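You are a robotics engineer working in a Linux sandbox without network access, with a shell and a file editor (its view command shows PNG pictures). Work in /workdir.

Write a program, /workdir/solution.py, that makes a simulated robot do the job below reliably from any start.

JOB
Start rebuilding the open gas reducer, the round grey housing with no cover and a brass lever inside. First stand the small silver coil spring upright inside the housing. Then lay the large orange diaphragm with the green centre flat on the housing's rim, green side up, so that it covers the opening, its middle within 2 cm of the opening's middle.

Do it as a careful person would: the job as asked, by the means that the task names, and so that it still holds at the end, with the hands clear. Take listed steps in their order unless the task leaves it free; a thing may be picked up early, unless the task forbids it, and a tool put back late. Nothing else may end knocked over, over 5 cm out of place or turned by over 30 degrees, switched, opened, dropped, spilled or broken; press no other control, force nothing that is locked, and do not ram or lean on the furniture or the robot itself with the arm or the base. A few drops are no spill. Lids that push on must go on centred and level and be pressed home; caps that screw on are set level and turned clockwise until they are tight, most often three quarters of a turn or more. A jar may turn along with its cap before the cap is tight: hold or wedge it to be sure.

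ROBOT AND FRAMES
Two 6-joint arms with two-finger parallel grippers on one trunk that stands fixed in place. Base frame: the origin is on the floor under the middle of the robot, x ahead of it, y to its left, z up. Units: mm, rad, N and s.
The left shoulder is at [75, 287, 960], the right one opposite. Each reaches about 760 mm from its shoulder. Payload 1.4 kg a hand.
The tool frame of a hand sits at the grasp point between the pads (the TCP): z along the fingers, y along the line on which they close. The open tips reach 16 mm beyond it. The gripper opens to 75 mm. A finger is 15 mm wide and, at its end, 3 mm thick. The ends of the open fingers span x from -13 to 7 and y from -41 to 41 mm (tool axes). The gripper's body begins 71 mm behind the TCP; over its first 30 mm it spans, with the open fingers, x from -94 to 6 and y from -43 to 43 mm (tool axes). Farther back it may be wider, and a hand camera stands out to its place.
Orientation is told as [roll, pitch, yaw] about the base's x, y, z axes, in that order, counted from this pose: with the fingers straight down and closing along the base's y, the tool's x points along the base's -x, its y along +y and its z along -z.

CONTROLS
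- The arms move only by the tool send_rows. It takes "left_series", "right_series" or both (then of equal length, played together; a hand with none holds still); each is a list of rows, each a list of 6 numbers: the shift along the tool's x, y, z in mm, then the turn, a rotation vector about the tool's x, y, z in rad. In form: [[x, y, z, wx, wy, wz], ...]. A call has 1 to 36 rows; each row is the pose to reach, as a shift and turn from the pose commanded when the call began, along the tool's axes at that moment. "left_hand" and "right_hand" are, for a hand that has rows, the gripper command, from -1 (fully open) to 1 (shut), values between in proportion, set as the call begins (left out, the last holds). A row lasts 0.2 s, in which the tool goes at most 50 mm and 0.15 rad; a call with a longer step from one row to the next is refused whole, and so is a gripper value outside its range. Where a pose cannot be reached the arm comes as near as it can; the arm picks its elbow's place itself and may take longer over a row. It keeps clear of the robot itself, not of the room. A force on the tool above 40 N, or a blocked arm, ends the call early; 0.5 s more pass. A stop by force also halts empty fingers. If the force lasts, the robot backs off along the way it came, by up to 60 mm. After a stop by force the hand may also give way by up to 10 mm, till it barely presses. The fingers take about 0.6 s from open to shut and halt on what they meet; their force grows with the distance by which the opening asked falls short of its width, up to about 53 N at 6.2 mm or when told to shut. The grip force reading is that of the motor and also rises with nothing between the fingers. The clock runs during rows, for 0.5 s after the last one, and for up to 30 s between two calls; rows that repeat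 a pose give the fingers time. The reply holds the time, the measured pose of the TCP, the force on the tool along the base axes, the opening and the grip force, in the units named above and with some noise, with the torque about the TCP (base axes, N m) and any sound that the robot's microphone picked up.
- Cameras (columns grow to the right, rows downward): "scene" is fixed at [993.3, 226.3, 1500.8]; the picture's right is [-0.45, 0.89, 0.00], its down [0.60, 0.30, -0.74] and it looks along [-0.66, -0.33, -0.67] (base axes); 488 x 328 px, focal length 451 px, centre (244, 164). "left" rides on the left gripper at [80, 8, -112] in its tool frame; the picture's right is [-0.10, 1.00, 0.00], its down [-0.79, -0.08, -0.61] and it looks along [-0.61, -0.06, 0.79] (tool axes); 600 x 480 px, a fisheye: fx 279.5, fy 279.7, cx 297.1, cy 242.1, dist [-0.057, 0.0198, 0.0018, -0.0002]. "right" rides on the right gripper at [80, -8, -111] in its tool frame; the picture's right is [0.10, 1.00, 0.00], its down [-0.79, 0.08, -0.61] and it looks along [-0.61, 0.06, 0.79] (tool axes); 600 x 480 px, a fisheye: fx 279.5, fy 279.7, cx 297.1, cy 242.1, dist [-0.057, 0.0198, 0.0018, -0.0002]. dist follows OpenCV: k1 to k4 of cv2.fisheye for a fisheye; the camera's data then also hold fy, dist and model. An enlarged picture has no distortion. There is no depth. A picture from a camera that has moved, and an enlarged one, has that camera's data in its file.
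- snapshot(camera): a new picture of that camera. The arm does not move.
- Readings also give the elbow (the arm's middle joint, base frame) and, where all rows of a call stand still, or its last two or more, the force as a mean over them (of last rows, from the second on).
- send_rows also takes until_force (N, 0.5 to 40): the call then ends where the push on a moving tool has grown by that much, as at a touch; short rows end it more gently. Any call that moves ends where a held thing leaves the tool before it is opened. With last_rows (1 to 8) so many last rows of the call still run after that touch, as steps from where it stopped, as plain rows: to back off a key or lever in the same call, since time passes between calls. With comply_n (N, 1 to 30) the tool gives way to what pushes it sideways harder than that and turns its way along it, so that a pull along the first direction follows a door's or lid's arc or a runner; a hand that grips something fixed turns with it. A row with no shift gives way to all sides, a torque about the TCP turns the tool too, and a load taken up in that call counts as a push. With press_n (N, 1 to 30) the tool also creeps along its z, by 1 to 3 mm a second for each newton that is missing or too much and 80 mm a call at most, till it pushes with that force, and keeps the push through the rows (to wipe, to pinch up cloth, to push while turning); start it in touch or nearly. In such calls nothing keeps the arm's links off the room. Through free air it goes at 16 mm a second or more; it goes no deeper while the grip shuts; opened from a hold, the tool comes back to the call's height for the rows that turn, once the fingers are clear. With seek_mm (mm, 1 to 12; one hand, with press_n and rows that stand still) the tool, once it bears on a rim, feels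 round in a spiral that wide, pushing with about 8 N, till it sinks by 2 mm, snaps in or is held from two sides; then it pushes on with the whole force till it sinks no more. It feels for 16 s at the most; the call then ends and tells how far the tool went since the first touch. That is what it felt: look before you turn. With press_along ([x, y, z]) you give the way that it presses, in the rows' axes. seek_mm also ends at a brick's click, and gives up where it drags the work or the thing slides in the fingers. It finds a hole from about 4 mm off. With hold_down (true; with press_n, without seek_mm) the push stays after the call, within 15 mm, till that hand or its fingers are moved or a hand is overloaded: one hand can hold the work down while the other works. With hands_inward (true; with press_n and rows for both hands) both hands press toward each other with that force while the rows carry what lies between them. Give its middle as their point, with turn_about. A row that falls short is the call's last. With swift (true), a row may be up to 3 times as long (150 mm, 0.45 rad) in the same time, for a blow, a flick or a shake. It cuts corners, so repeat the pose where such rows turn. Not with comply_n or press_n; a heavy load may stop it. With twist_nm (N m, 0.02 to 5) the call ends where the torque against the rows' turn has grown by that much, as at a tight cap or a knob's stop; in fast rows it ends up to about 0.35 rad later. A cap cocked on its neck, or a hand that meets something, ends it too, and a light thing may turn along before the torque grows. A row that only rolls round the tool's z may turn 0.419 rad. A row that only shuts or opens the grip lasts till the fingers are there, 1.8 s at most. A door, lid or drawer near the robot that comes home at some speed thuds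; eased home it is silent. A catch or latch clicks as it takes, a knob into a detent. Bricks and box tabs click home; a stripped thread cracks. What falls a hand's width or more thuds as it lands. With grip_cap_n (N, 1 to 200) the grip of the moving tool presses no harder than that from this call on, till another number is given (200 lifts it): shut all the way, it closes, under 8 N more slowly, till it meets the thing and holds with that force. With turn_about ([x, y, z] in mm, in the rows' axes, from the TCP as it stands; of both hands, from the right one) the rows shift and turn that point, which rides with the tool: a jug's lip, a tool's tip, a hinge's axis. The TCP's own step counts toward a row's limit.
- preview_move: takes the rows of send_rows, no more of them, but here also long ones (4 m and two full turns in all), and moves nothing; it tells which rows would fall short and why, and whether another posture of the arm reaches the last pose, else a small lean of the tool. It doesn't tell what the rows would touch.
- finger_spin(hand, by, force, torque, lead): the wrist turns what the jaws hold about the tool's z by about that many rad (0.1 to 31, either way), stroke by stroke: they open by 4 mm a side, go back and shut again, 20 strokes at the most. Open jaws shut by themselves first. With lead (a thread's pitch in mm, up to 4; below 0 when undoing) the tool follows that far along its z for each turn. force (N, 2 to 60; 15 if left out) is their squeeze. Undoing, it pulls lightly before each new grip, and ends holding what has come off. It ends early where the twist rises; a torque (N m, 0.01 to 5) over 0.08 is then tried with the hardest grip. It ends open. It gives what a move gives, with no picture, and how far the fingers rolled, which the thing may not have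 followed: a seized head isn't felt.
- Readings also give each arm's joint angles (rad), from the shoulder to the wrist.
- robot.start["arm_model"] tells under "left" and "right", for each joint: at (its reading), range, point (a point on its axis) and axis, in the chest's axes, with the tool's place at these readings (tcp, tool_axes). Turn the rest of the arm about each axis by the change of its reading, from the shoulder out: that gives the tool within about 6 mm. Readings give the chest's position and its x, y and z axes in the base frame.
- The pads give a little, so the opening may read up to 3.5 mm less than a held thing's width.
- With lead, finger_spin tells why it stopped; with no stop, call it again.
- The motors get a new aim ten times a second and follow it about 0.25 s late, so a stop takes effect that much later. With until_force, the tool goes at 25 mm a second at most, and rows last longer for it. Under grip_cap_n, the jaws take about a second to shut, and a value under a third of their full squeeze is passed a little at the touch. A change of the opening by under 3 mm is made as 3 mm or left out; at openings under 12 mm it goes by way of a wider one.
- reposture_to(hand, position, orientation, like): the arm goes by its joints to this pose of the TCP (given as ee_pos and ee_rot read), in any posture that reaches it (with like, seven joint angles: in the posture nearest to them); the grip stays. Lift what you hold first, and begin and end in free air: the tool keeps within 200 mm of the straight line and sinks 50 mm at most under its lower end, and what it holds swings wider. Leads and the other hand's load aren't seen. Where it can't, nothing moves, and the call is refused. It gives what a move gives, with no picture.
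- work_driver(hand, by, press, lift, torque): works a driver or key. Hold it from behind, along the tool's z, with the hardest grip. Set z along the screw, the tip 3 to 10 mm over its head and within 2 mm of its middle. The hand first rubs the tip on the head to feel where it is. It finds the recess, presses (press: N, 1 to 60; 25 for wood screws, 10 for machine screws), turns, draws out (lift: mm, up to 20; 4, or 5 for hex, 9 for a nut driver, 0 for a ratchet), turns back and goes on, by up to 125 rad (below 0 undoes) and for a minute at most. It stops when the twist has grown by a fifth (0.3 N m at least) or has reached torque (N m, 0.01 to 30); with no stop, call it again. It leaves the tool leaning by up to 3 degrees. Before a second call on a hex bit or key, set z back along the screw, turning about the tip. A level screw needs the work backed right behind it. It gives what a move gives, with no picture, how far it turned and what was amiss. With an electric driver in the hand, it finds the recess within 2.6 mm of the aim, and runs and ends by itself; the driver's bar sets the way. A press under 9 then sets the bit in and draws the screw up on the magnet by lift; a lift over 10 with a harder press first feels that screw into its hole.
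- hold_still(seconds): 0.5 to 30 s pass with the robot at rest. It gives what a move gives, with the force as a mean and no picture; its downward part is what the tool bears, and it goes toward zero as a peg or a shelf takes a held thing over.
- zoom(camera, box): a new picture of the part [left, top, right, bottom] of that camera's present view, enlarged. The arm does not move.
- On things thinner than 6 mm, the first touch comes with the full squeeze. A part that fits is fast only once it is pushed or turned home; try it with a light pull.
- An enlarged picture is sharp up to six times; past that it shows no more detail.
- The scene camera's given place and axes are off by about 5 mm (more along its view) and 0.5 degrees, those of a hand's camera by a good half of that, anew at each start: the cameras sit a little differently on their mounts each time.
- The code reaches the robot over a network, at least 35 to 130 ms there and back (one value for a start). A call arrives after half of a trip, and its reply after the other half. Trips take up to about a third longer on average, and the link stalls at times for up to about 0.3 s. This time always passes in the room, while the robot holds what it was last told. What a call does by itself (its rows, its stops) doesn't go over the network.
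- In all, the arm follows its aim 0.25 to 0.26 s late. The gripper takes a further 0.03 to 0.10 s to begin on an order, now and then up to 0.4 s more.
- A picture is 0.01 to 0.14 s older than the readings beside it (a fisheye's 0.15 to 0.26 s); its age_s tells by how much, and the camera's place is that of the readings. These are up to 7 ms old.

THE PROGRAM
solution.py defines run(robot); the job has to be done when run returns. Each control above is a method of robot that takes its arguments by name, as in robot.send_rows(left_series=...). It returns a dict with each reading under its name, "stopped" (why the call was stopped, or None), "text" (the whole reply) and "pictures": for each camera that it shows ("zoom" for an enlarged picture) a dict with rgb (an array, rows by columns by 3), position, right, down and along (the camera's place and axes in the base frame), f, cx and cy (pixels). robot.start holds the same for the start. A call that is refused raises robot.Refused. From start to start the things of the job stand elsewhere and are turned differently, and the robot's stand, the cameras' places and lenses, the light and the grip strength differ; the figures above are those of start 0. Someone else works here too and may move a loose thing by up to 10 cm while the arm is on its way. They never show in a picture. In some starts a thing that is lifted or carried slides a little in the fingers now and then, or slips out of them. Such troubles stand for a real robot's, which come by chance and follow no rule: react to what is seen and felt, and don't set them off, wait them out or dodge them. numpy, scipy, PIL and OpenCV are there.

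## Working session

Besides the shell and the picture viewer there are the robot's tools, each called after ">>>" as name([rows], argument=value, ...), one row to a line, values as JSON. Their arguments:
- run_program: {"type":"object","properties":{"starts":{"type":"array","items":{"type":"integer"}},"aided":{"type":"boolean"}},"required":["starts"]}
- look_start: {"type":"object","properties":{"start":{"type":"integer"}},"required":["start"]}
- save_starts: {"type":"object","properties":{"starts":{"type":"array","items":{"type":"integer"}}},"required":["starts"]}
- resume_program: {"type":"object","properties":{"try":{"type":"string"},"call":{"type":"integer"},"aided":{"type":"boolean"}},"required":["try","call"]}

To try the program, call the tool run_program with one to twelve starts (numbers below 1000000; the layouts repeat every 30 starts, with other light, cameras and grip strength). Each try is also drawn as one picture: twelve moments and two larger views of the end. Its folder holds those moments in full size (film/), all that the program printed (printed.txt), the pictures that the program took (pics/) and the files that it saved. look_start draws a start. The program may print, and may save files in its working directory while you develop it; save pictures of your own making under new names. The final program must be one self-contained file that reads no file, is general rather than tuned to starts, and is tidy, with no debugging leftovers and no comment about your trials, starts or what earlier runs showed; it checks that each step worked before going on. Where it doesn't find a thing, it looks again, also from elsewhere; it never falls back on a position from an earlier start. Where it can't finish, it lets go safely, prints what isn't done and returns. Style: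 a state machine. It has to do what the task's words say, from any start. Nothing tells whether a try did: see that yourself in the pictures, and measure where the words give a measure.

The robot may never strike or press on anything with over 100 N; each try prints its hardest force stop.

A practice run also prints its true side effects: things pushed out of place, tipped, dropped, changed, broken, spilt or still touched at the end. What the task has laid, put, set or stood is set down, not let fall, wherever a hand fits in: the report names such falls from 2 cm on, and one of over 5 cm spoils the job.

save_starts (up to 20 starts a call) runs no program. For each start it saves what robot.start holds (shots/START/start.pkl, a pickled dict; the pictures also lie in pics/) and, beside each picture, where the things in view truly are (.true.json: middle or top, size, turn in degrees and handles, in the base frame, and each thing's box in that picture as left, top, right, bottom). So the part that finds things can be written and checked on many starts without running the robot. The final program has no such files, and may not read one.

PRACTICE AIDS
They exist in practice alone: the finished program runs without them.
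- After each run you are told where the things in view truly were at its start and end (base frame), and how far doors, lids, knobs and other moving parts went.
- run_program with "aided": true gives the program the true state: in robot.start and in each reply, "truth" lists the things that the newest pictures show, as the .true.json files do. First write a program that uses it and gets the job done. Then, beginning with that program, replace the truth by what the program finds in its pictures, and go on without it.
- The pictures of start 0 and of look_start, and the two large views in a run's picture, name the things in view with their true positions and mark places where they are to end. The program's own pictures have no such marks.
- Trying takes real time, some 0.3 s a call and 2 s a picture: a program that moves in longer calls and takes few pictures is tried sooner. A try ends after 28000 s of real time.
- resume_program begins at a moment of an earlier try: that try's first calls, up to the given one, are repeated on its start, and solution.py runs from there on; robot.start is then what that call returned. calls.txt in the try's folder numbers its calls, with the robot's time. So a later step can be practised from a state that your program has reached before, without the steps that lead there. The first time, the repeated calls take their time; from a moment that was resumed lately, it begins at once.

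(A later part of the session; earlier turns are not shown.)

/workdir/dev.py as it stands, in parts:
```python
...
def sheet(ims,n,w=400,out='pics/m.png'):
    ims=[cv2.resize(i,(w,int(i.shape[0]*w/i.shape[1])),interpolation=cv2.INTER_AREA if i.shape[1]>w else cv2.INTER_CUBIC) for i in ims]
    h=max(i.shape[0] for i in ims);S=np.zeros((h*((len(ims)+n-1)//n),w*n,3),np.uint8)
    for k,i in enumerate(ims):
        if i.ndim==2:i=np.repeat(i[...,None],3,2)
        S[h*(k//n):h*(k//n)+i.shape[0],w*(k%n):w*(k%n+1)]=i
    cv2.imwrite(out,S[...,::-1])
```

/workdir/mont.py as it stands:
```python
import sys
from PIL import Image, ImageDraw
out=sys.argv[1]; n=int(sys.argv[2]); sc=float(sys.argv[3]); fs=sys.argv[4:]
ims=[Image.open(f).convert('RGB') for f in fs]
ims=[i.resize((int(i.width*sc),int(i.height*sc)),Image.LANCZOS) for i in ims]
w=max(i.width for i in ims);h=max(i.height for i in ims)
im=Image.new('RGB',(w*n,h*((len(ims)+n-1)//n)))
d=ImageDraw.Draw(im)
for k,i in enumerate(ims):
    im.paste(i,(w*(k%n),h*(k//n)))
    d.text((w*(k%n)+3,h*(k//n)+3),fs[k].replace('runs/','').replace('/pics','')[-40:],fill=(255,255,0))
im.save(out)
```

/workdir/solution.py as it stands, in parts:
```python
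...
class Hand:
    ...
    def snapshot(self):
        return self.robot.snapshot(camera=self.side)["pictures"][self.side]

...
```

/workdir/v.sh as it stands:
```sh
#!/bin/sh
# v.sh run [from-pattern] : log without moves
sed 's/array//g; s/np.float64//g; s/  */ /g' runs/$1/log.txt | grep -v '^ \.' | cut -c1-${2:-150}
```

```bash
cd /workdir && grep -n -E "STATE|held|^   \.|TROUBLE" runs/011_start2/log.txt | sed 's/  */ /g' | sed -n 48,125p | cut -c1-150; ls runs/011_start2/pics | head -80 | tr '\n' ' '
```

```text
77:STATE close_in diaphragm left
78: .53 t70.5 l 6 [520.4, -59.9, 860.2] w 28.3 f [2.5, -1.5, 1.7] 
81: .55 t71.9 l 3 [520.6, -60.3, 846.8] w 28.3 f [2.2, -0.6, 1.3] 
84:STATE grasp diaphragm left
85: .57 t73.4 l 3 [519.4, -58.7, 836.6] w 28.3 f [0.5, -0.8, 2.3] 
86: .58 t74.5 l 2 [520.3, -59.7, 830.8] w 28.3 f [1.2, -0.8, 1.7] 
87: .59 t75.5 l 2 [519.2, -59.1, 826.4] w 28.3 f [1.6, 0.0, 0.9] 
88: .60 t76.5 l 2 [519.8, -58.7, 825.6] w 28.3 f [-4.2, 3.3, 1.7] 
89: .61 t77.5 l 2 [520.8, -60.2, 825.3] w 28.3 f [-2.6, 2.7, 1.8] 
93: .63 t81.5 l 6 [519.9, -62.5, 825.2] w 5.9 f [-4.1, 2.5, 2.7] 
94: .64 t83.8 l 8 [516.3, -60.3, 838.4] w 5.9 f [-3.1, 3.3, -1.2] 
95:held [10.73 -0.51 14.09] [-0.55 -0.02 -0.84] q 0.4 squash 0.3
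96:STATE carry diaphragm left
97: .67 t91.3 l 31 [504.6, 217.8, 892.9] w 5.9 f [4.9, -1.2, -0.3] 
98:STATE line_up diaphragm left
99:held [10.13 -0.27 14.73] [-0.5 -0.02 -0.86] q 0.36 squash 0.3
102: .69 t93.8 l 3 [509.3, 217.1, 893.5] w 5.9 f [-4.2, 0.7, -1.5] 
103: .70 t94.8 l 2 [511.5, 216.0, 889.8] w 5.9 f [0.1, -0.4, 1.3] 
104: .71 t95.8 l 2 [508.6, 216.6, 884.2] w 5.9 f [1.7, -0.8, -0.1] 
105:held [ 9.63 5.14 24.72] [-0.44 0. -0.9 ] q 0.27 squash 0.14
109: .73 t97.7 l 3 [502.7, 212.1, 891.2] w 5.9 f [-6.5, 2.0, -1.8] 
110: .74 t98.8 l 2 [505.0, 208.9, 893.1] w 5.9 f [-4.8, 1.7, -0.8] 
111:held [13.69 8.77 33.3 ] [-0.3 0.1 -0.95] q 0.26 squash 0.06
115: .76 t101.3 l 6 [507.4, 200.6, 904.0] w 5.9 f [-7.6, 2.2, -2.1] 
116: .77 t102.3 l 2 [507.5, 201.1, 903.4] w 5.9 f [-1.8, 0.6, 0.4] 
117:held [15.25 7.32 33.77] [-0.26 0.11 -0.96] q 0.28 squash 0.08
121: .79 t104.2 l 3 [510.7, 201.4, 902.0] w 5.9 f [-7.8, 2.6, -2.4] 
122:held [18.35 3.21 33.34] [-0.23 0.02 -0.97] q 0.28 squash 0.07
126:STATE set_down diaphragm left
127: .81 t106.0 l 2 [510.9, 202.9, 897.5] w 5.9 f [-6.0, 1.1, -1.2] 
128: .82 t107.0 l 2 [513.5, 205.3, 894.5] w 5.9 f [-12.1, 2.7, -1.9] 
129: .83 t108.0 l 2 [515.4, 205.1, 894.2] w 5.9 f [-3.4, -0.6, -0.2] 
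130: .84 t109.0 l 2 [517.5, 205.2, 893.0] w 5.9 f [-1.1, -0.5, 1.1] 
131: .85 t110.0 l 2 [516.1, 206.8, 887.0] w 5.9 f [1.2, -0.3, 0.5] 
132: .86 t111.1 l 2 [515.2, 206.6, 883.6] w 5.9 f [0.5, -0.6, 0.6] 
133: .87 t112.1 l 2 [514.5, 207.2, 880.1] w 5.9 f [-0.9, -1.5, 0.2] 
134: .88 t113.1 l 2 [514.5, 206.4, 877.8] w 5.9 f [4.8, -1.8, 3.3] 
135:TROUBLE nothing to touch where it was expected
136:STATE recover diaphragm left
137: .89 t114.7 l 5 [512.5, 206.6, 888.0] w 5.9 f [-3.6, 0.9, -2.1] 
138:STATE carry diaphragm left
139: .90 t118.7 l 32 [514.0, 76.1, 921.3] w 4.2 f [-0.6, -0.3, -0.1] left hand out of reach, approached as far as the arm can: row 16 (row 16: the arm
140:TROUBLE the arm fell short
141:STATE recover diaphragm left
142: .91 t120.0 l 3 [511.4, 77.6, 895.0] w 4.2 f [2.7, -0.5, -1.9] 
143: .92 t121.2 l 3 [514.6, 75.8, 891.7] w 4.2 f [5.8, -2.5, 0.0] 
144: .93 t122.4 l 3 [513.1, 76.9, 878.4] w 4.2 f [2.0, -0.7, -1.3] 
145: .94 t123.6 l 3 [513.7, 76.1, 869.7] w 4.2 f [0.7, -0.5, -1.5] 
146: .95 t124.8 l 3 [513.8, 76.4, 859.4] w 4.2 f [7.4, -4.3, 0.1] 
147: .96 t126.0 l 3 [514.4, 75.3, 854.1] w 4.2 f [6.7, -3.4, 1.8] 
148: .97 t127.1 l 2 [514.9, 75.1, 846.2] w 4.2 f [4.7, -3.0, 0.8] 
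149: .98 t128.1 l 2 [515.0, 75.4, 846.0] w 4.2 f [7.1, -3.4, 2.6] 
150: .99 t129.1 l 2 [515.0, 75.4, 845.7] w 4.2 f [8.3, -4.8, 4.7] 
151: .100 t130.1 l 2 [515.1, 75.4, 845.4] w 4.2 f [9.6, -5.1, 4.8] 
152: .101 t131.2 l 2 [515.1, 75.5, 845.1] w 4.2 f [7.8, -6.0, 5.2] 
153: .102 t132.2 l 2 [515.2, 75.4, 844.8] w 4.2 f [8.0, -5.7, 7.1] 
154: .103 t134.6 l 6 [515.4, 75.9, 845.4] w 16.1 f [1.1, -0.6, -0.1] 
155: .104 t137.2 l 10 [514.7, 76.1, 893.0] w 16.1 f [-3.9, 2.2, -0.6] 
156:STATE survey diaphragm left
157: .105 t138.2 l 2 [514.0, 76.2, 910.2] w 16.1 f [-9.0, 3.6, -2.1] 
158: .106 t141.1 l 11 [303.6, 332.5, 1007.6] w 74.9 f [2.7, 0.8, 2.0] 
161:STATE plan diaphragm left
163:STATE approach diaphragm left
164: .109 t145.9 l 13 [486.1, 95.6, 899.4] w 28.3 f [-5.4, 3.7, -1.6] 
169: .112 t149.0 l 3 [510.1, 72.8, 900.1] w 28.3 f [-6.6, 4.4, -2.7] 
170:STATE close_in diaphragm left
171: .113 t150.4 l 4 [508.7, 59.5, 876.5] w 28.3 f [-10.5, 7.6, -0.7] 
174: .115 t151.9 l 3 [510.7, 61.8, 856.4] w 28.3 f [3.6, -2.3, 2.3] 
175: .116 t152.9 l 2 [510.5, 67.5, 852.7] w 28.3 f [5.1, -3.4, 0.6] 
176: .117 t153.9 l 2 [509.3, 67.6, 856.4] w 28.3 f [-8.7, 5.5, -2.7] 
177: .118 t154.9 l 2 [513.4, 65.6, 866.4] w 28.3 f [-1.9, 2.0, -0.5] 
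178: .119 t156.0 l 2 [510.1, 66.9, 856.5] w 28.3 f [3.3, -2.9, -0.9] 
179: .120 t157.1 l 2 [509.7, 67.2, 856.7] w 28.3 f [-1.3, 0.1, -1.7] 
182:STATE grasp diaphragm left
183: .122 t158.5 l 3 [511.0, 70.4, 849.5] w 28.3 f [2.2, -1.0, 0.1] 
184: .123 t159.6 l 2 [511.2, 72.7, 844.9] w 28.3 f [5.5, -4.7, -0.5] 
185: .124 t160.6 l 2 [510.3, 73.4, 842.6] w 28.3 f [7.1, -4.7, 0.6] 
186: .125 t161.6 l 2 [510.4, 73.6, 842.2] w 28.3 f [6.6, -5.5, 0.7] 
000_left.json 000_left.png 000_right.json 000_right.png 000_scene.json 000_scene.png 003_zoom.json 003_zoom.png 007_zoom.json 007_zoom.png 008_scene.json 008_scene.png 009_zoom.json 009_zoom.png 010_zoom.json 010_zoom.png 013_left.json 013_left.png 014_left.json 014_left.png 020_zoom.json 020_zoom.png 025_zoom.json 025_zoom.png 031_zoom.json 031_zoom.png 035_zoom.json 035_zoom.png 039_left.json 039_left.png 043_left.json 043_left.png 057_zoom.json 057_zoom.png 060_left.json 060_left.png 061_left.json 061_left.png 064_left.json 064_left.png 067_left.json 067_left.png 074_left.json 074_left.png 078_zoom.json 078_zoom.png 079_left.json 079_left.png 082_left.json 082_left.png 086_left.json 086_left.png 090_left.json 090_left.png 093_left.json 093_left.png 096_left.json 096_left.png 127_scene.json 127_scene.png 128_zoom.json 128_zoom.png 130_left.json 130_left.png 131_left.json 131_left.png 135_left.json 135_left.png 143_left.json 143_left.png 154_left.json 154_left.png 157_zoom.json 157_zoom.png 158_left.json 158_left.png 165_scene.json 165_scene.png 166_zoom.json 166_zoom.png 
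```

```bash
cd /workdir && P=runs/011_start2/pics; python3 mont.py pics/m.png 3 1 $P/079_left.png $P/082_left.png $P/086_left.png $P/090_left.png $P/093_left.png $P/096_left.png
```

```text
(no output)
```

View /workdir/pics/m.png

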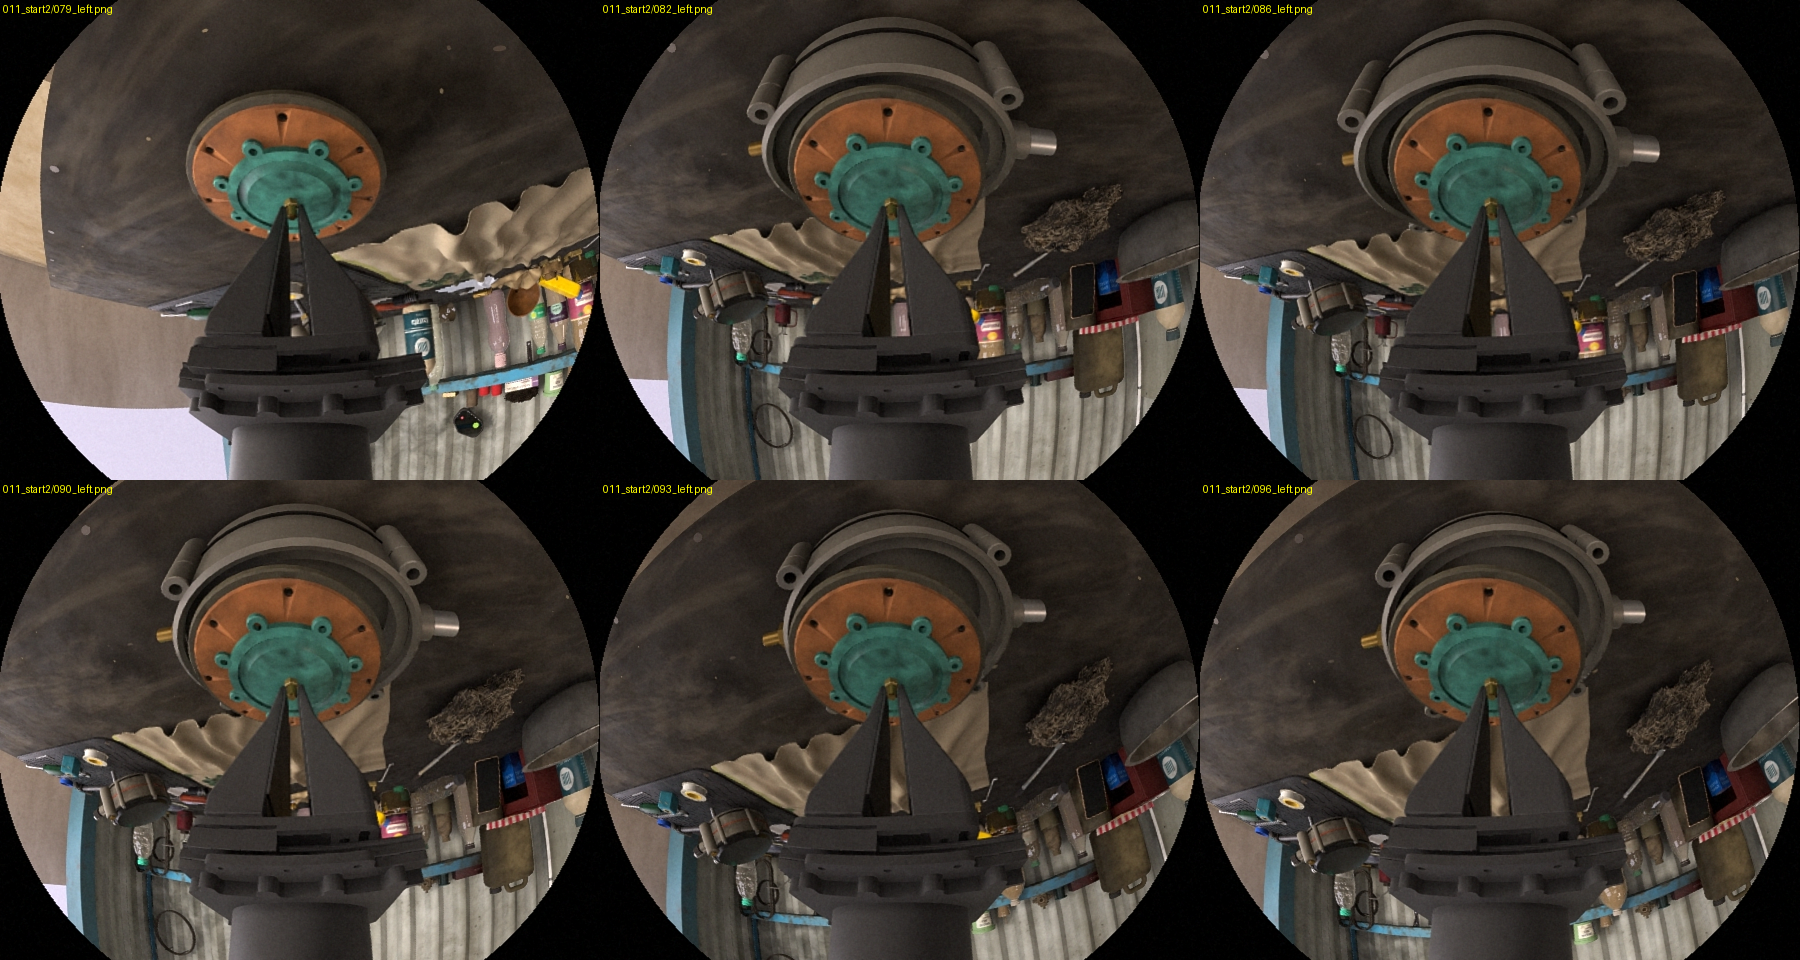

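```bash
cd /workdir && grep -n -E "STATE (grasp|carry)|left the|TROUBLE" -A2 runs/011_start2/log.txt | sed 's/  */ /g' | grep -E "left the|TROUBLE|STATE (grasp|carry)" | cut -c1-170 | head -70; grep -E "^   \." runs/011_start2/log.txt | awk '{for(i=1;i<=NF;i++) if($i=="w") printf "%s:%s ", $1, $(i+1)}' | tr ' ' '\n' | awk -F: '$2!=p{printf "%s ",$0} {p=$2}'; cat runs/011_start2/printed.txt | tail -30
```

```text
31:STATE grasp spring left
41:STATE carry spring left
84:STATE grasp diaphragm left
96:STATE carry diaphragm left
135:TROUBLE nothing to touch where it was expected
138:STATE carry diaphragm left
140:TROUBLE the arm fell short
182:STATE grasp diaphragm left
198:STATE carry diaphragm left
199: .136 t174.8 l 21 [509.2, 94.7, 892.9] w 0.0 f [-1.6, 0.2, -0.8] stopped in row 6 (left hand): the held thing left the tool; the commanded pose is now the measured on
200:TROUBLE stopped in row 6 (left hand): the held thing left the tool; the commanded pose is now the measured one
230:STATE grasp diaphragm left
244:STATE carry diaphragm left
269:TROUBLE the diaphragm is not seen in the fingers
272:STATE carry diaphragm left
273: .182 t237.2 l 23 [507.8, 17.4, 884.9] w 0.3 f [-0.1, 0.0, 0.6] stopped in row 23 (left hand): the held thing left the tool; the commanded pose is now the measured on
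274:TROUBLE stopped in row 23 (left hand): the held thing left the tool; the commanded pose is now the measured one
300:STATE grasp diaphragm left
312:STATE carry diaphragm left
332:TROUBLE the diaphragm is not seen in the fingers
335:STATE carry diaphragm left
371:STATE grasp diaphragm left
383:STATE carry diaphragm left
464:STATE grasp diaphragm left
474: .311 t400.9 l 9 [536.9, 220.3, 897.6] w 0.0 f [-0.6, 0.6, 0.1] stopped in row 9 (left hand): the held thing left the tool; the commanded pose is now the measured one
475:TROUBLE stopped in row 9 (left hand): the held thing left the tool; the commanded pose is now the measured one
504:STATE grasp diaphragm left
516:STATE carry diaphragm left
519:TROUBLE the diaphragm is not seen in the fingers
522:STATE carry diaphragm left
561:STATE grasp diaphragm left
573:STATE carry diaphragm left
574: .380 t488.9 l 24 [475.2, 81.7, 894.0] w 0.0 f [1.2, -0.2, -0.5] stopped in row 8 (left hand): the held thing left the tool; the commanded pose is now the measured on
575:TROUBLE stopped in row 8 (left hand): the held thing left the tool; the commanded pose is now the measured one
604:STATE grasp diaphragm left
615: .407 t525.8 l 9 [462.2, 54.7, 840.7] w 0.0 f [0.3, -0.6, 0.0] stopped in row 9 (left hand): the held thing left the tool; the commanded pose is now the measured one 
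616:TROUBLE stopped in row 9 (left hand): the held thing left the tool; the commanded pose is now the measured one
642:STATE grasp diaphragm left
654:STATE carry diaphragm left
655: .433 t561.9 l 23 [467.0, 79.5, 895.5] w 0.0 f [-1.2, -0.1, 0.0] stopped in row 7 (left hand): the held thing left the tool; the commanded pose is now the measured on
656:TROUBLE stopped in row 7 (left hand): the held thing left the tool; the commanded pose is now the measured one
684:STATE grasp diaphragm left
696:STATE carry diaphragm left
714:TROUBLE the diaphragm is not seen in the fingers
.1:74.9 .10:31.8 .28:16.4 .34:16.1 .46:28.3 .63:5.9 .90:4.2 .103:16.1 .106:74.9 .109:28.3 .132:5.9 .136:0.0 .137:11.9 .140:74.5 .143:28.0 .164:5.6 .182:0.3 .183:12.6 .186:74.9 .189:27.6 .205:5.9 .233:17.8 .236:27.6 .247:28.0 .251:5.9 .255:4.2 .278:4.5 .283:4.2 .284:4.5 .286:16.8 .287:16.4 .289:74.9 .292:28.0 .310:5.9 .311:0.0 .312:11.9 .315:74.9 .318:28.0 .336:5.9 .354:17.8 .357:28.0 .376:5.9 .380:0.0 .381:11.9 .384:74.5 .387:28.3 .406:5.9 .407:0.0 .408:11.9 .411:74.5 .414:27.6 .429:5.9 .433:0.0 .434:11.9 .437:74.9 .440:28.0 .457:5.9 .461:4.2 .475:3.8 .476:4.2 .477:16.1 .480:74.9 Trouble in set_down: nothing to touch where it was expected
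Trouble in carry: the arm fell short
Trouble in carry: stopped in row 6 (left hand): the held thing left the tool; the commanded pose is now the measured one
Trouble in line_up: the diaphragm is not seen in the fingers
Trouble in carry: stopped in row 23 (left hand): the held thing left the tool; the commanded pose is now the measured one
Trouble in line_up: the diaphragm is not seen in the fingers
Trouble in grasp: stopped in row 9 (left hand): the held thing left the tool; the commanded pose is now the measured one
Trouble in line_up: the diaphragm is not seen in the fingers
Trouble in carry: stopped in row 8 (left hand): the held thing left the tool; the commanded pose is now the measured one
Trouble in grasp: stopped in row 9 (left hand): the held thing left the tool; the commanded pose is now the measured one
Trouble in carry: stopped in row 7 (left hand): the held thing left the tool; the commanded pose is now the measured one
Trouble in line_up: the diaphragm is not seen in the fingers
Not done: the diaphragm is not in its place.
```

```bash
cd /workdir && ls runs/011_start2/pics | grep zoom.png | tr '\n' ' '; head -5 runs/011_start2/calls.txt; grep -n "grip_cap" runs/011_start2/calls.txt | cut -c1-200 | head
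```

```text
003_zoom.png 007_zoom.png 009_zoom.png 010_zoom.png 020_zoom.png 025_zoom.png 031_zoom.png 035_zoom.png 057_zoom.png 078_zoom.png 128_zoom.png 157_zoom.png 166_zoom.png 192_zoom.png 217_zoom.png 237_zoom.png 287_zoom.png 327_zoom.png 354_zoom.png 376_zoom.png 418_zoom.png 426_zoom.png 454_zoom.png 472_zoom.png 481_zoom.png 501_zoom.png 1 0.8 s send_rows
2 3.0 s send_rows
3 3.1 s zoom
4 4.2 s send_rows
5 5.8 s send_rows
```

```bash
cd /workdir && P=runs/011_start2/pics; python3 - <<'E'
from dev import *
P='runs/011_start2/pics/'
fs=[78,157,192,237,287,354,376,418,454,501]
ims=[]
for f in fs:
    im=cv2.imread(P+f'{f:03d}_zoom.png')[...,::-1].copy()
    im=np.clip((im/255.)**0.7*255,0,255).astype(np.uint8)
    cv2.putText(im,str(f),(10,30),0,1,(255,255,0),2);ims.append(im)
sheet(ims,5,380)
E
```

```text
(no output)
```

View /workdir/pics/m.png

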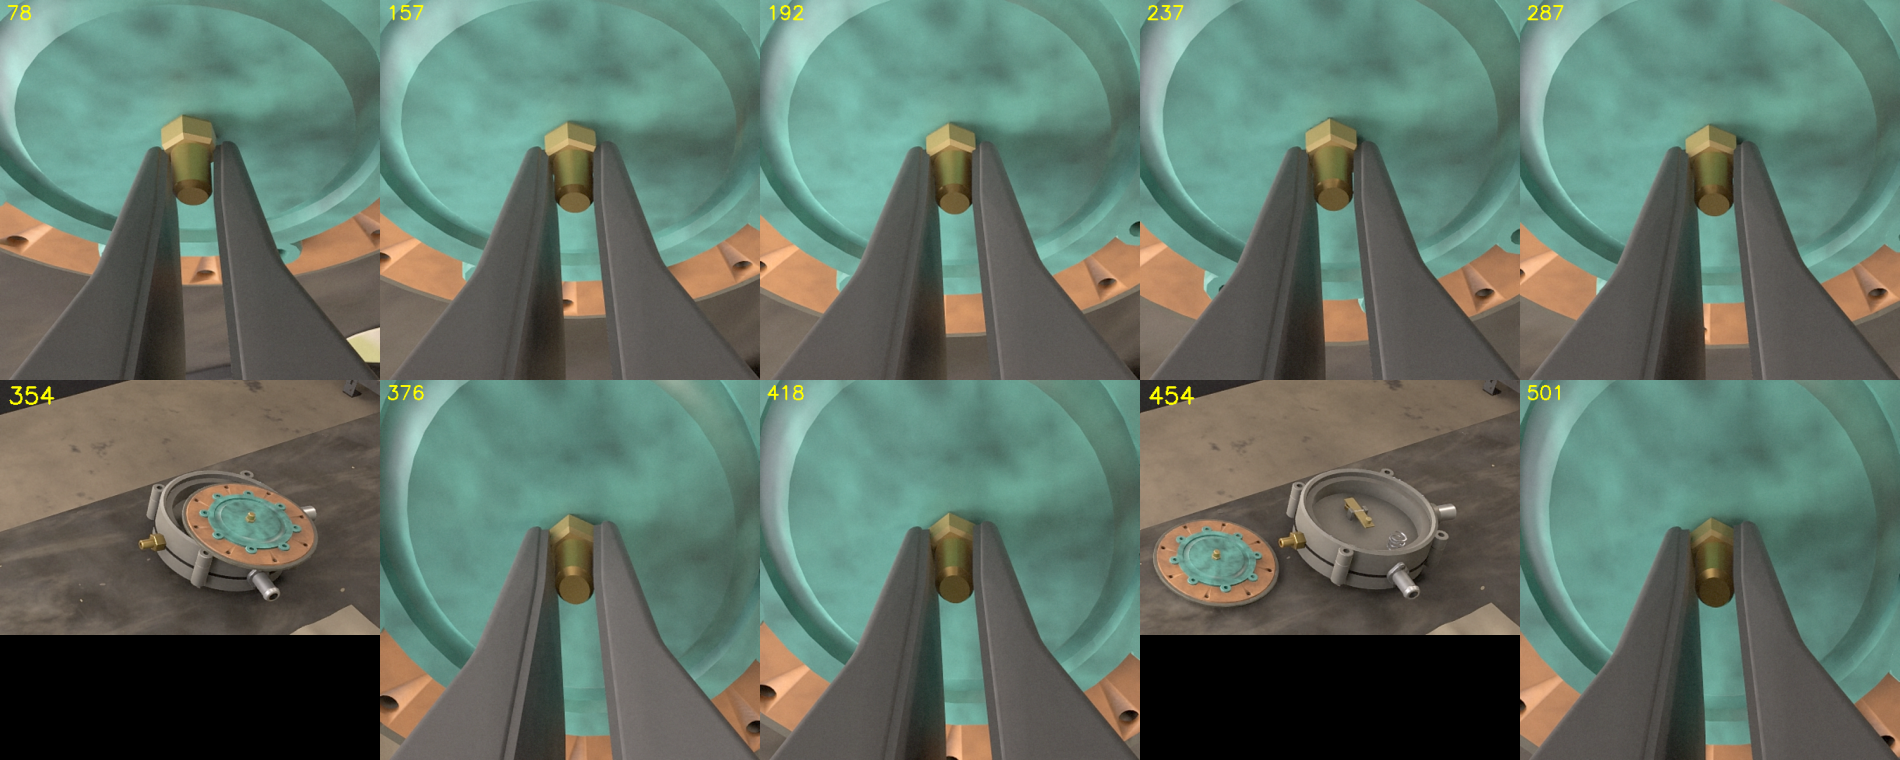

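```bash
cd /workdir && sed -n 58,68p runs/011_start2/calls.txt; cat > exp_grip.py <<'E'
import numpy as np
from scipy.spatial.transform import Rotation as R
FORCE=200
def run(robot):
    r=robot.hold_still(seconds=0.5)
    s='left'
    A=R.from_euler('xyz',r[s+'_ee_rot']).as_matrix()@np.diag([-1.,1,-1])
    def mv(d,n,**k):
        d=np.array(d,float)@A
        rows=[[*(d*i/n),0,0,0] for i in range(1,n+1)]
        r=robot.send_rows(**{s+'_series':rows+rows[-1:]},**k)
        print(r['time'],r[s+'_ee_pos'],r[s+'_width'],r[s+'_gripper_force'],r['stopped'])
        return r
    mv([0,0,0],5,**{s+'_hand':1},grip_cap_n=FORCE)
    mv([0,0,25],5)
    robot.snapshot(camera=s)
    for i in range(12):
        r=mv([-40*(-1)**i,80*(-1)**i*0.6,0],5)
        if r['stopped']: break
        if i%4==3: robot.zoom(camera=s,box=[250,160,340,250])
    robot.snapshot(camera=s)
E
cp exp_grip.py solution.py
```

```text
58 74.5 s send_rows
59 75.5 s send_rows
60 76.5 s send_rows
61 77.5 s send_rows
62 77.6 s snapshot
63 81.5 s send_rows
64 83.8 s send_rows
65 83.8 s zoom
66 84.0 s snapshot
67 91.3 s send_rows
68 91.4 s snapshot
```

>>> resume_program(try="011_start2", call=62)

```text
start 2: the program ran to its end; ended at 105 s after 20 calls; force stops 0; side effects: big diaphragm is still touched; picture: runs/012_start2/film.png
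truly, at the start (base frame, mm): idle spring middle [429.0, -171.0, 808.0], turned -8.0 degrees; reducer two top [506.0, 214.0, 830.0], turned -11.0 degrees; orange diaphragm middle [522.0, -61.0, 808.0], turned 77.0 degrees; open reducer rim top [506.0, 214.0, 854.0], turned 24.0 degrees; reducer valve lever middle [494.0, 216.0, 840.0], turned to -0.0 degrees (shut 0.0, open 14.0); flat gas reducer middle [523.0, 217.0, 827.0], turned -11.0 degrees; hex key middle [675.0, -481.0, 807.0], turned -88.0 degrees
truly, at the end (base frame, mm): idle spring middle [547.0, 223.0, 838.0], turned 37.0 degrees; reducer two top [506.0, 214.0, 830.0], turned -11.0 degrees; orange diaphragm middle [522.0, -55.0, 822.0], turned 55.0 degrees; open reducer rim top [506.0, 214.0, 854.0], turned 24.0 degrees; thread tape spool middle [695.0, -240.0, 813.0], turned -80.0 degrees; flat gas reducer middle [523.0, 217.0, 827.0], turned -11.0 degrees; reducer valve lever middle [494.0, 216.0, 840.0], turned to -0.0 degrees (shut 0.0, open 14.0); floral cloth middle [818.0, 78.0, 804.0], its own corners [[634.0, 284.0, 801.0], [649.0, -130.0, 801.0], [993.0, -130.0, 801.0], [977.0, 294.0, 801.0]], 84% lying open; teal solenoid coil middle [695.0, -352.0, 825.0], turned -125.0 degrees; black-lidded gas reducer middle [833.0, -268.0, 857.0], turned 168.0 degrees; hex key middle [675.0, -481.0, 807.0], turned -88.0 degrees
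truly, parts that move: reducer valve lever turns from 0 (shut) to 14 (open) degrees: -0 at the start, -0 to -0 on the way, -0 at the end; probe rod slides from -85 (shut) to 0 (open) mm: -0 at the start, -0 to -0 on the way, -0 at the end
80.8 [520.4, -67.2, 827.0] 5.2 57.7 None
82.6 [514.9, -59.3, 832.4] 4.9 57.8 None
84.5 [476.9, -11.2, 828.4] 4.9 58.2 None
86.4 [517.3, -56.7, 840.1] 4.9 58.2 None
88.2 [476.7, -9.9, 828.5] 4.9 57.6 None
90.0 [518.1, -57.3, 839.8] 4.9 58.1 None
92.0 [475.1, -10.3, 828.9] 4.9 58.2 None
93.8 [519.7, -57.4, 840.7] 4.9 58.2 None
95.6 [476.5, -9.8, 830.0] 4.9 58.0 None
97.4 [517.5, -57.5, 840.8] 4.9 57.9 None
99.3 [476.2, -10.7, 830.4] 4.9 58.5 None
101.2 [519.4, -56.8, 840.1] 4.5 57.8 None
103.0 [474.7, -9.7, 828.2] 4.5 57.7 None
104.8 [519.3, -57.0, 839.8] 4.5 58.2 None
```

```bash
cd /workdir && cat > exp_grip.py <<'E'
import numpy as np
from scipy.spatial.transform import Rotation as R
FORCE=200
def run(robot):
    r=robot.hold_still(seconds=0.5)
    s='left'
    A=R.from_euler('xyz',r[s+'_ee_rot']).as_matrix()@np.diag([-1.,1,-1])
    out=[]
    def mv(d,n,**k):
        d=np.array(d,float)@A
        rows=[[*(d*i/n),0,0,0] for i in range(1,n+1)]
        r=robot.send_rows(**{s+'_series':rows+rows[-1:]},**k)
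        out.append(f"{r[s+'_width']}")
        if r['stopped']: out.append(r['stopped'])
        return r
    mv([0,0,0],5,**{s+'_hand':1},grip_cap_n=FORCE)
    r=mv([-20,20,60],10)
    print(r[s+'_ee_pos'],r[s+'_gripper_force'])
    robot.snapshot(camera=s)
    robot.zoom(camera=s,box=[250,160,340,250])
    for i in range(40):
        r=mv([-40*(-1)**i,80*(-1)**i*0.6,0],5)
        if r['stopped']: break
        if i%8==7: robot.zoom(camera=s,box=[250,160,340,250])
    robot.snapshot(camera=s)
    print(r['time'],' '.join(out))
E
cp exp_grip.py solution.py
```

```text
(no output)
```

>>> resume_program(try="011_start2", call=62)

```text
start 2: the program ran to its end; ended at 158 s after 51 calls; force stops 0; side effects: big diaphragm is still touched; picture: runs/013_start2/film.png
truly, at the start (base frame, mm): idle spring middle [429.0, -171.0, 808.0], turned -8.0 degrees; reducer two top [506.0, 214.0, 830.0], turned -11.0 degrees; orange diaphragm middle [522.0, -61.0, 808.0], turned 77.0 degrees; open reducer rim top [506.0, 214.0, 854.0], turned 24.0 degrees; reducer valve lever middle [494.0, 216.0, 840.0], turned to -0.0 degrees (shut 0.0, open 14.0); flat gas reducer middle [523.0, 217.0, 827.0], turned -11.0 degrees; hex key middle [675.0, -481.0, 807.0], turned -88.0 degrees
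truly, at the end (base frame, mm): idle spring middle [547.0, 223.0, 838.0], turned 37.0 degrees; reducer two top [506.0, 214.0, 830.0], turned -11.0 degrees; orange diaphragm middle [500.0, -35.0, 858.0], turned 54.0 degrees; open reducer rim top [506.0, 214.0, 854.0], turned 24.0 degrees; reducer valve lever middle [494.0, 216.0, 840.0], turned to -0.0 degrees (shut 0.0, open 14.0); flat gas reducer middle [523.0, 217.0, 827.0], turned -11.0 degrees; thread tape spool middle [695.0, -240.0, 813.0], turned -80.0 degrees; floral cloth middle [818.0, 78.0, 804.0], its own corners [[634.0, 284.0, 801.0], [649.0, -130.0, 801.0], [993.0, -130.0, 801.0], [977.0, 294.0, 801.0]], 84% lying open; teal solenoid coil middle [695.0, -352.0, 825.0], turned -125.0 degrees; black-lidded gas reducer middle [833.0, -268.0, 857.0], turned 168.0 degrees; hex key middle [675.0, -481.0, 807.0], turned -88.0 degrees
truly, parts that move: reducer valve lever turns from 0 (shut) to 14 (open) degrees: -0 at the start, -0 to -0 on the way, -0 at the end
[497.1, -42.5, 862.7] 58.5
157.4 5.2 4.9 4.9 4.9 4.5 4.5 4.5 4.5 4.5 4.5 4.5 4.5 4.5 4.5 4.5 4.5 4.5 4.5 4.5 4.5 4.5 4.5 4.5 4.5 4.5 4.5 4.5 4.5 4.5 4.5 4.5 4.5 4.5 4.5 4.5 4.5 4.5 4.5 4.5 4.5 4.5 4.5
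```

```bash
cd /workdir && sed 's/FORCE=200/FORCE=20/' exp_grip.py > solution.py
```

```text
(no output)
```

>>> resume_program(try="011_start2", call=62)

```text
start 2: the program ran to its end; ended at 159 s after 51 calls; force stops 0; side effects: none; picture: runs/014_start2/film.png
truly, at the start (base frame, mm): idle spring middle [429.0, -171.0, 808.0], turned -8.0 degrees; reducer two top [506.0, 214.0, 830.0], turned -11.0 degrees; orange diaphragm middle [522.0, -61.0, 808.0], turned 77.0 degrees; open reducer rim top [506.0, 214.0, 854.0], turned 24.0 degrees; reducer valve lever middle [494.0, 216.0, 840.0], turned to -0.0 degrees (shut 0.0, open 14.0); flat gas reducer middle [523.0, 217.0, 827.0], turned -11.0 degrees; hex key middle [675.0, -481.0, 807.0], turned -88.0 degrees
truly, at the end (base frame, mm): idle spring middle [547.0, 223.0, 838.0], turned 37.0 degrees; reducer two top [506.0, 214.0, 830.0], turned -11.0 degrees; orange diaphragm middle [504.0, -49.0, 808.0], turned 63.0 degrees; open reducer rim top [506.0, 214.0, 854.0], turned 24.0 degrees; reducer valve lever middle [494.0, 216.0, 840.0], turned to -0.0 degrees (shut 0.0, open 14.0); flat gas reducer middle [523.0, 217.0, 827.0], turned -11.0 degrees; thread tape spool middle [695.0, -240.0, 813.0], turned -80.0 degrees; floral cloth middle [818.0, 78.0, 804.0], its own corners [[634.0, 284.0, 801.0], [649.0, -130.0, 801.0], [993.0, -130.0, 801.0], [977.0, 294.0, 801.0]], 84% lying open; teal solenoid coil middle [695.0, -352.0, 825.0], turned -125.0 degrees; black-lidded gas reducer middle [833.0, -268.0, 857.0], turned 168.0 degrees; hex key middle [675.0, -481.0, 807.0], turned -88.0 degrees
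truly, parts that move: reducer valve lever turns from 0 (shut) to 14 (open) degrees: -0 at the start, -0 to -0 on the way, -0 at the end
[503.1, -46.6, 853.5] 30.1
158.2 5.9 0.0 stopped in row 8 (left hand): the held thing left the tool; the commanded pose is now the measured one 0.0 0.0 0.0 0.0 0.0 0.0 0.0 0.0 0.0 0.0 0.0 0.0 0.0 0.0 0.0 0.0 0.0 0.0 0.0 0.0 0.0 0.0 0.0 0.0 0.0 0.0 0.0 0.0 0.0 0.0 0.0 0.0 0.0 0.0 0.0 0.0 0.0 0.0 0.0 0.0
```

```bash
cd /workdir && ls runs/013_start2/pics | grep png | tr '\n' ' '; python3 - <<'E'
from dev import *
fs=sorted(glob.glob('runs/013_start2/pics/*.png'))
fs=[f for f in fs if 'scene' not in f and 'right' not in f][-8:]
ims=[]
for f in fs:
    im=cv2.imread(f)[...,::-1].copy()
    im=np.clip((im/255.)**0.7*255,0,255).astype(np.uint8)
    cv2.putText(im,f[-13:],(10,30),0,1,(255,255,0),2);ims.append(im)
sheet(ims,4,470)
E
```

```text
076_left.png 081_left.png 082_zoom.png 093_zoom.png 105_zoom.png 116_zoom.png 127_zoom.png 137_zoom.png 138_left.png 
```

View /workdir/pics/m.png

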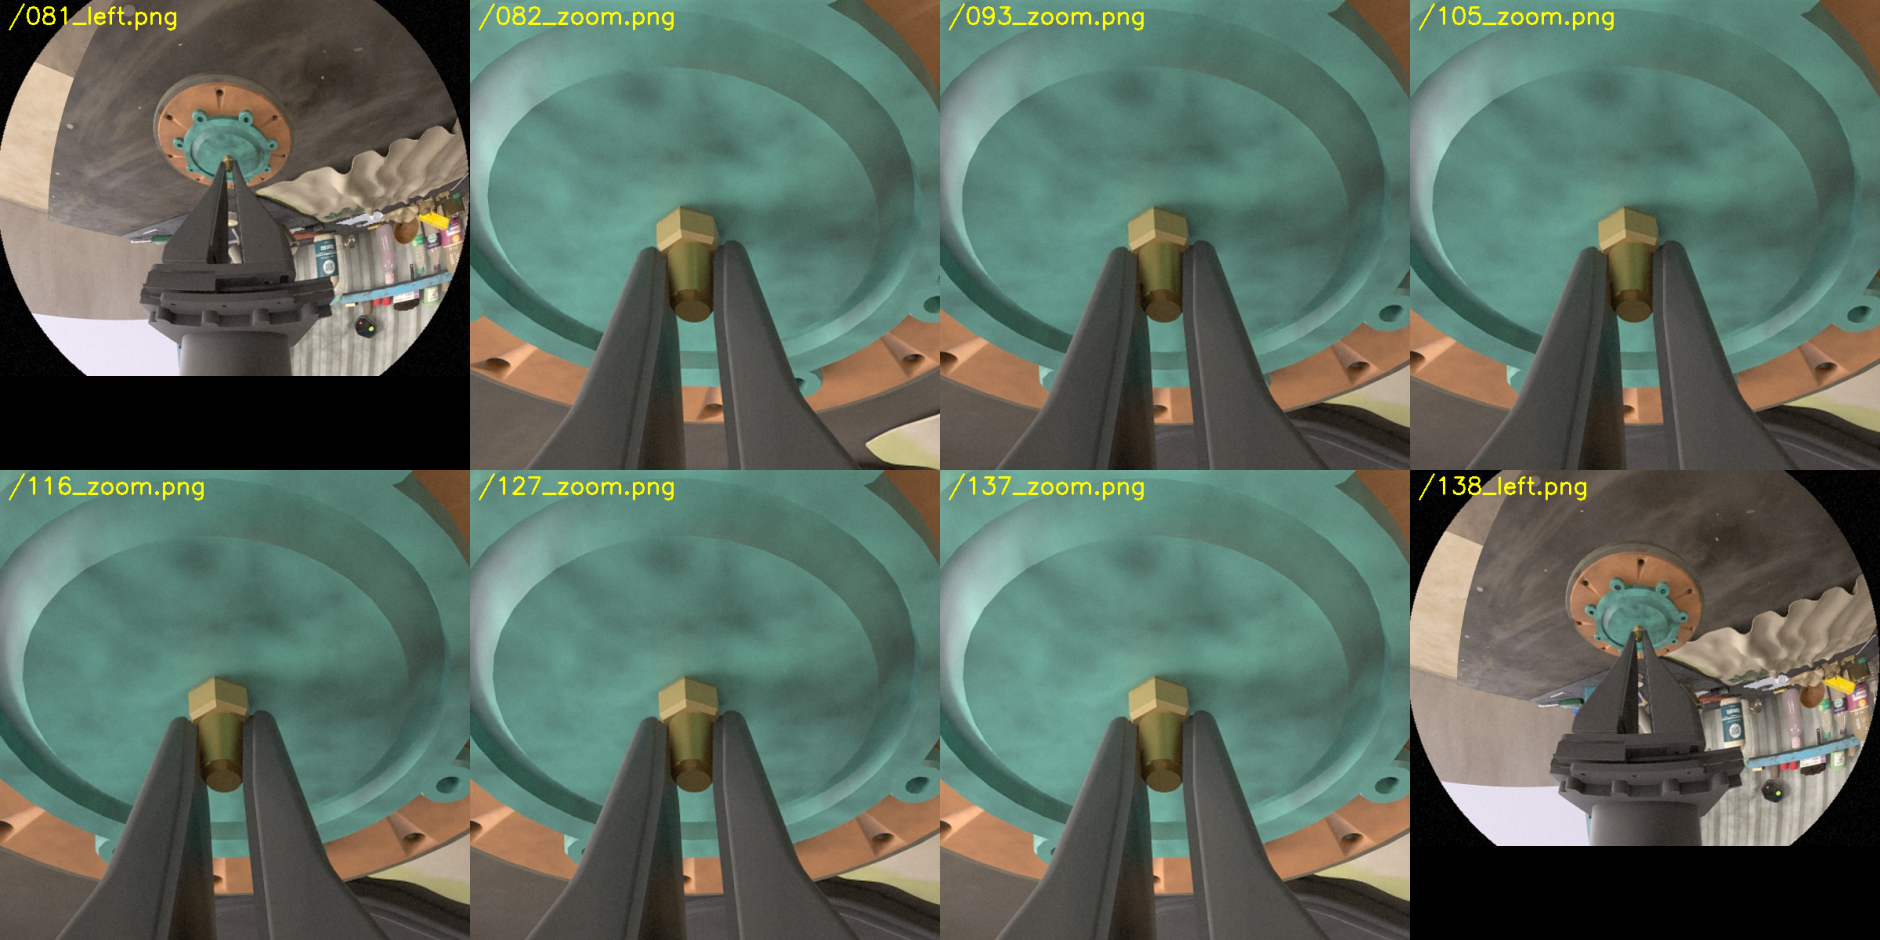

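```bash
cd /workdir && sed -n 139p runs/011_start2/log.txt | cut -c1-500; ./v.sh 011_start0 170 | head -60; grep -h mount runs/01[01]*/log.txt; ls runs
```

```text
   .90 t118.7 l 32 [514.0, 76.1, 921.3] w 4.2 f [-0.6, -0.3, -0.1]  left hand out of reach, approached as far as the arm can: row 16 (row 16: the arm can't take that pose from this posture; short by 8.0 mm and 0.017 rad)
STATE survey spring left
left mount [-3.31 -1.39 2.68] 0.49
right mount [ 1.53 -0.6 -1.9 ] 0.59
scan rim <[497.63 141.27 854.68] ax[-0.01 -0. 1. ] q0.58> cover None
scan dia <[ 515.74 -186.72 792.43] ax[-0.02 -0. 1. ] q0.48> <[ 522.87 -180.55 803. ] ax[-0.02 -0. 1. ] q0.48>
scan spring <[483.23 -40.62 810.54] ax[ 0.01 -0.01 1. ] q0.95>
STATE plan spring left
plan ('left', (0.3839724354387525), ([22., 0.]), None)
STATE approach spring left
sight 150 <[476.9 -53.21 813.44] ax[ 0.02 -0.01 1. ] q0.91>
 -> [478.29 -53.88 808.5 ] moved [ -3.43 -12.47 0. ] lift -5.47 [-0.21 -0.98 0.09]
move ('left', (0.3839724354387525), ([22., 0.]), None)
STATE close_in spring left
sight 20 None
STATE plan spring left
plan ('left', (0.3839724354387525), ([22., 0.]), None)
STATE approach spring left
sight 150 <[ 578.51 -107.79 790.46] ax[0.05 0.03 1. ] q0.76>
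 -> [ 583.76 -104.62 808.5 ] moved [105.47 -50.74 0. ] lift 8.02 [-3.47 -2.17 1.31]
STATE plan spring left
plan ('right', (0.9071105670650396), ([ 40., -15.]), ([476.03, 19.45, 808.5 ]))
STATE approach spring right
sight 150 <[551.84 -87.81 808.03] ax[ 0.05 -0.06 1. ] q0.94>
 -> [556.03 -93.33 808.5 ] moved [-27.73 11.29 0. ] lift 1.78 [ 2.79 -2.24 -2.33]
move ('right', (0.8331225528953045), ([40., 0.]), ([476.03, 19.45, 808.5 ]))
STATE close_in spring right
sight 20 <[555.18 -95.15 808.43] ax[-0. -0.02 1. ] q0.96>
 -> [555.1 -96. 808.5] moved [-0.93 -2.67 0. ] lift 1.87 [ 3.48 -1.78 -2.88]
sight 20 <[555.17 -96.01 808.3 ] ax[0. 0. 1.] q0.96>
 -> [555.25 -95.92 808.5 ] moved [0.15 0.08 0. ] lift 2.04 [ 3.4 -1.97 -2.82]
STATE grasp spring right
down [-0.41 -0.32 -0.74]
sight 10 <[554.82 -95.47 808.38] ax[-0. -0. 1.] q0.88>
 -> [554.82 -95.47 808.38] moved [-0.43 0.45 -0.12] lift 2.04 [ 3.4 -1.97 -2.82]
STATE carry spring right
STATE set_down spring right
touch [1.67 1.08 0.4 ]
STATE let_go spring right
sight 20 <[478.56 20.24 810.52] ax[-0. -0.01 1. ] q0.95>
 -> [478.39 19.99 808.5 ] moved [2.36 0.55 0. ] lift 0.08 [ 3.5 -1.62 -2.89]
STATE plan spring right
plan ('left', (0.27805410795663044), ([13., 0.]), None)
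STATE approach spring left
rim <[494.56 129.75 870.89] ax[-0.07 -0.05 1. ] q0.51>
sight 150 <[479.18 24.11 808.51] ax[-0.02 -0. 1. ] q0.90>
 -> [477.84 23.97 808.5 ] moved [-0.55 3.97 0. ] lift -2.93 [1.39 0.27 0.12]
move ('left', (0.35286097011757567), ([ 10., -45.]), None)
STATE close_in spring left
sight 20 <[479.47 13.74 793.34] ax[ 0.07 -0.1 0.99] q0.74>
 -> [484.29 7.28 808.5 ] moved [ 6.45 -16.69 0. ] lift 10.44 [-1.49 -5.99 0.52]
STATE plan spring left
plan ('left', (0.4363323129985824), ([19., 30.]), None)
STATE approach spring left
rim <[494.89 131.26 874.32] ax[-0.11 -0.03 0.99] q0.45>
sight 150 <[480.58 26.06 807.49] ax[0.02 0. 1. ] q0.88>
 -> [481.95 26.07 808.5 ] moved [-2.34 18.79 0. ] lift -3.11 [ 0.7 -0.77 -0.1 ]
move ('left', (0.4363323129985824), ([ 13., -60.]), None)
STATE close_in spring left
sight 20 <[473.29 -10.41 766.76] ax[-0.84 0.53 0.12] q0.70>
 -> [473.29 -10.41 808.5 ] moved [ -8.66 -36.48 0. ] lift 38.62 [ 0.7 -0.77 -0.1 ]
left mount [-3.29 -1.38  2.64] 0.5
right mount [ 1.53 -0.6  -1.9 ] 0.59
left mount [-2.23  0.12 -2.7 ] 0.57
right mount [-3.91 -1.46 -0.72] 0.61
left mount [0.62 0.04 1.6 ] 0.45
right mount [-1.45 -1.29 -0.29] 0.66
left mount [-0.54  2.87  0.91] 0.41
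right mount [ 3.64  1.61 -3.08] 0.64
left mount [ 1.01 -2.26  0.83] 0.57
right mount [ 4.43 -3.16  1.23] 0.6
left mount [-4.51 -3.08  2.96] 0.51
right mount [-3.18 -0.71  1.82] 0.58
left mount [-3.31 -1.39  2.68] 0.49
right mount [ 1.53 -0.6  -1.9 ] 0.59
left mount [-2.24  0.13 -2.68] 0.49
right mount [-3.95 -1.49 -0.92] 0.59
left mount [-0.55  2.87  0.9 ] 0.4
right mount [ 3.65  1.61 -3.22] 0.56
003_start0
004_start0
005_start0
006_start4
007_start1
007_start13
007_start15
007_start16
007_start2
007_start22
007_start24
007_start28
008_start13
009_start13
010_start0
010_start1
010_start13
010_start2
010_start3
010_start4
011_start0
011_start1
011_start2
012_start2
013_start2
014_start2
```

```bash
cd /workdir && cat > look.py <<'E'
import sys,re,os,glob
from dev import *
run=sys.argv[1]; n=int(sys.argv[2]); w=int(sys.argv[3]); ims=[]
for k in sys.argv[4:]:
    f=glob.glob(f'runs/{run}/pics/{int(k):03d}_*.png')[0]
    im=cv2.imread(f)[...,::-1].copy()
    im=np.clip((im/255.)**0.8*255,0,255).astype(np.uint8)
    cv2.putText(im,os.path.basename(f)[:-4],(10,30),0,1,(255,255,0),2);ims.append(im)
sheet(ims,n,w)
E
ls runs/011_start0/pics | grep png | tr '\n' ' '
```

```text
000_left.png 000_right.png 000_scene.png 003_zoom.png 007_zoom.png 008_scene.png 009_zoom.png 010_zoom.png 013_left.png 014_left.png 020_zoom.png 022_left.png 023_left.png 028_right.png 029_right.png 034_zoom.png 036_zoom.png 042_zoom.png 046_zoom.png 059_zoom.png 064_left.png 065_left.png 070_zoom.png 073_left.png 074_left.png 081_zoom.png 
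```

```bash
cd /workdir && python3 look.py 011_start0 3 600 23 65 70 74 81 29
```

```text
(no output)
```

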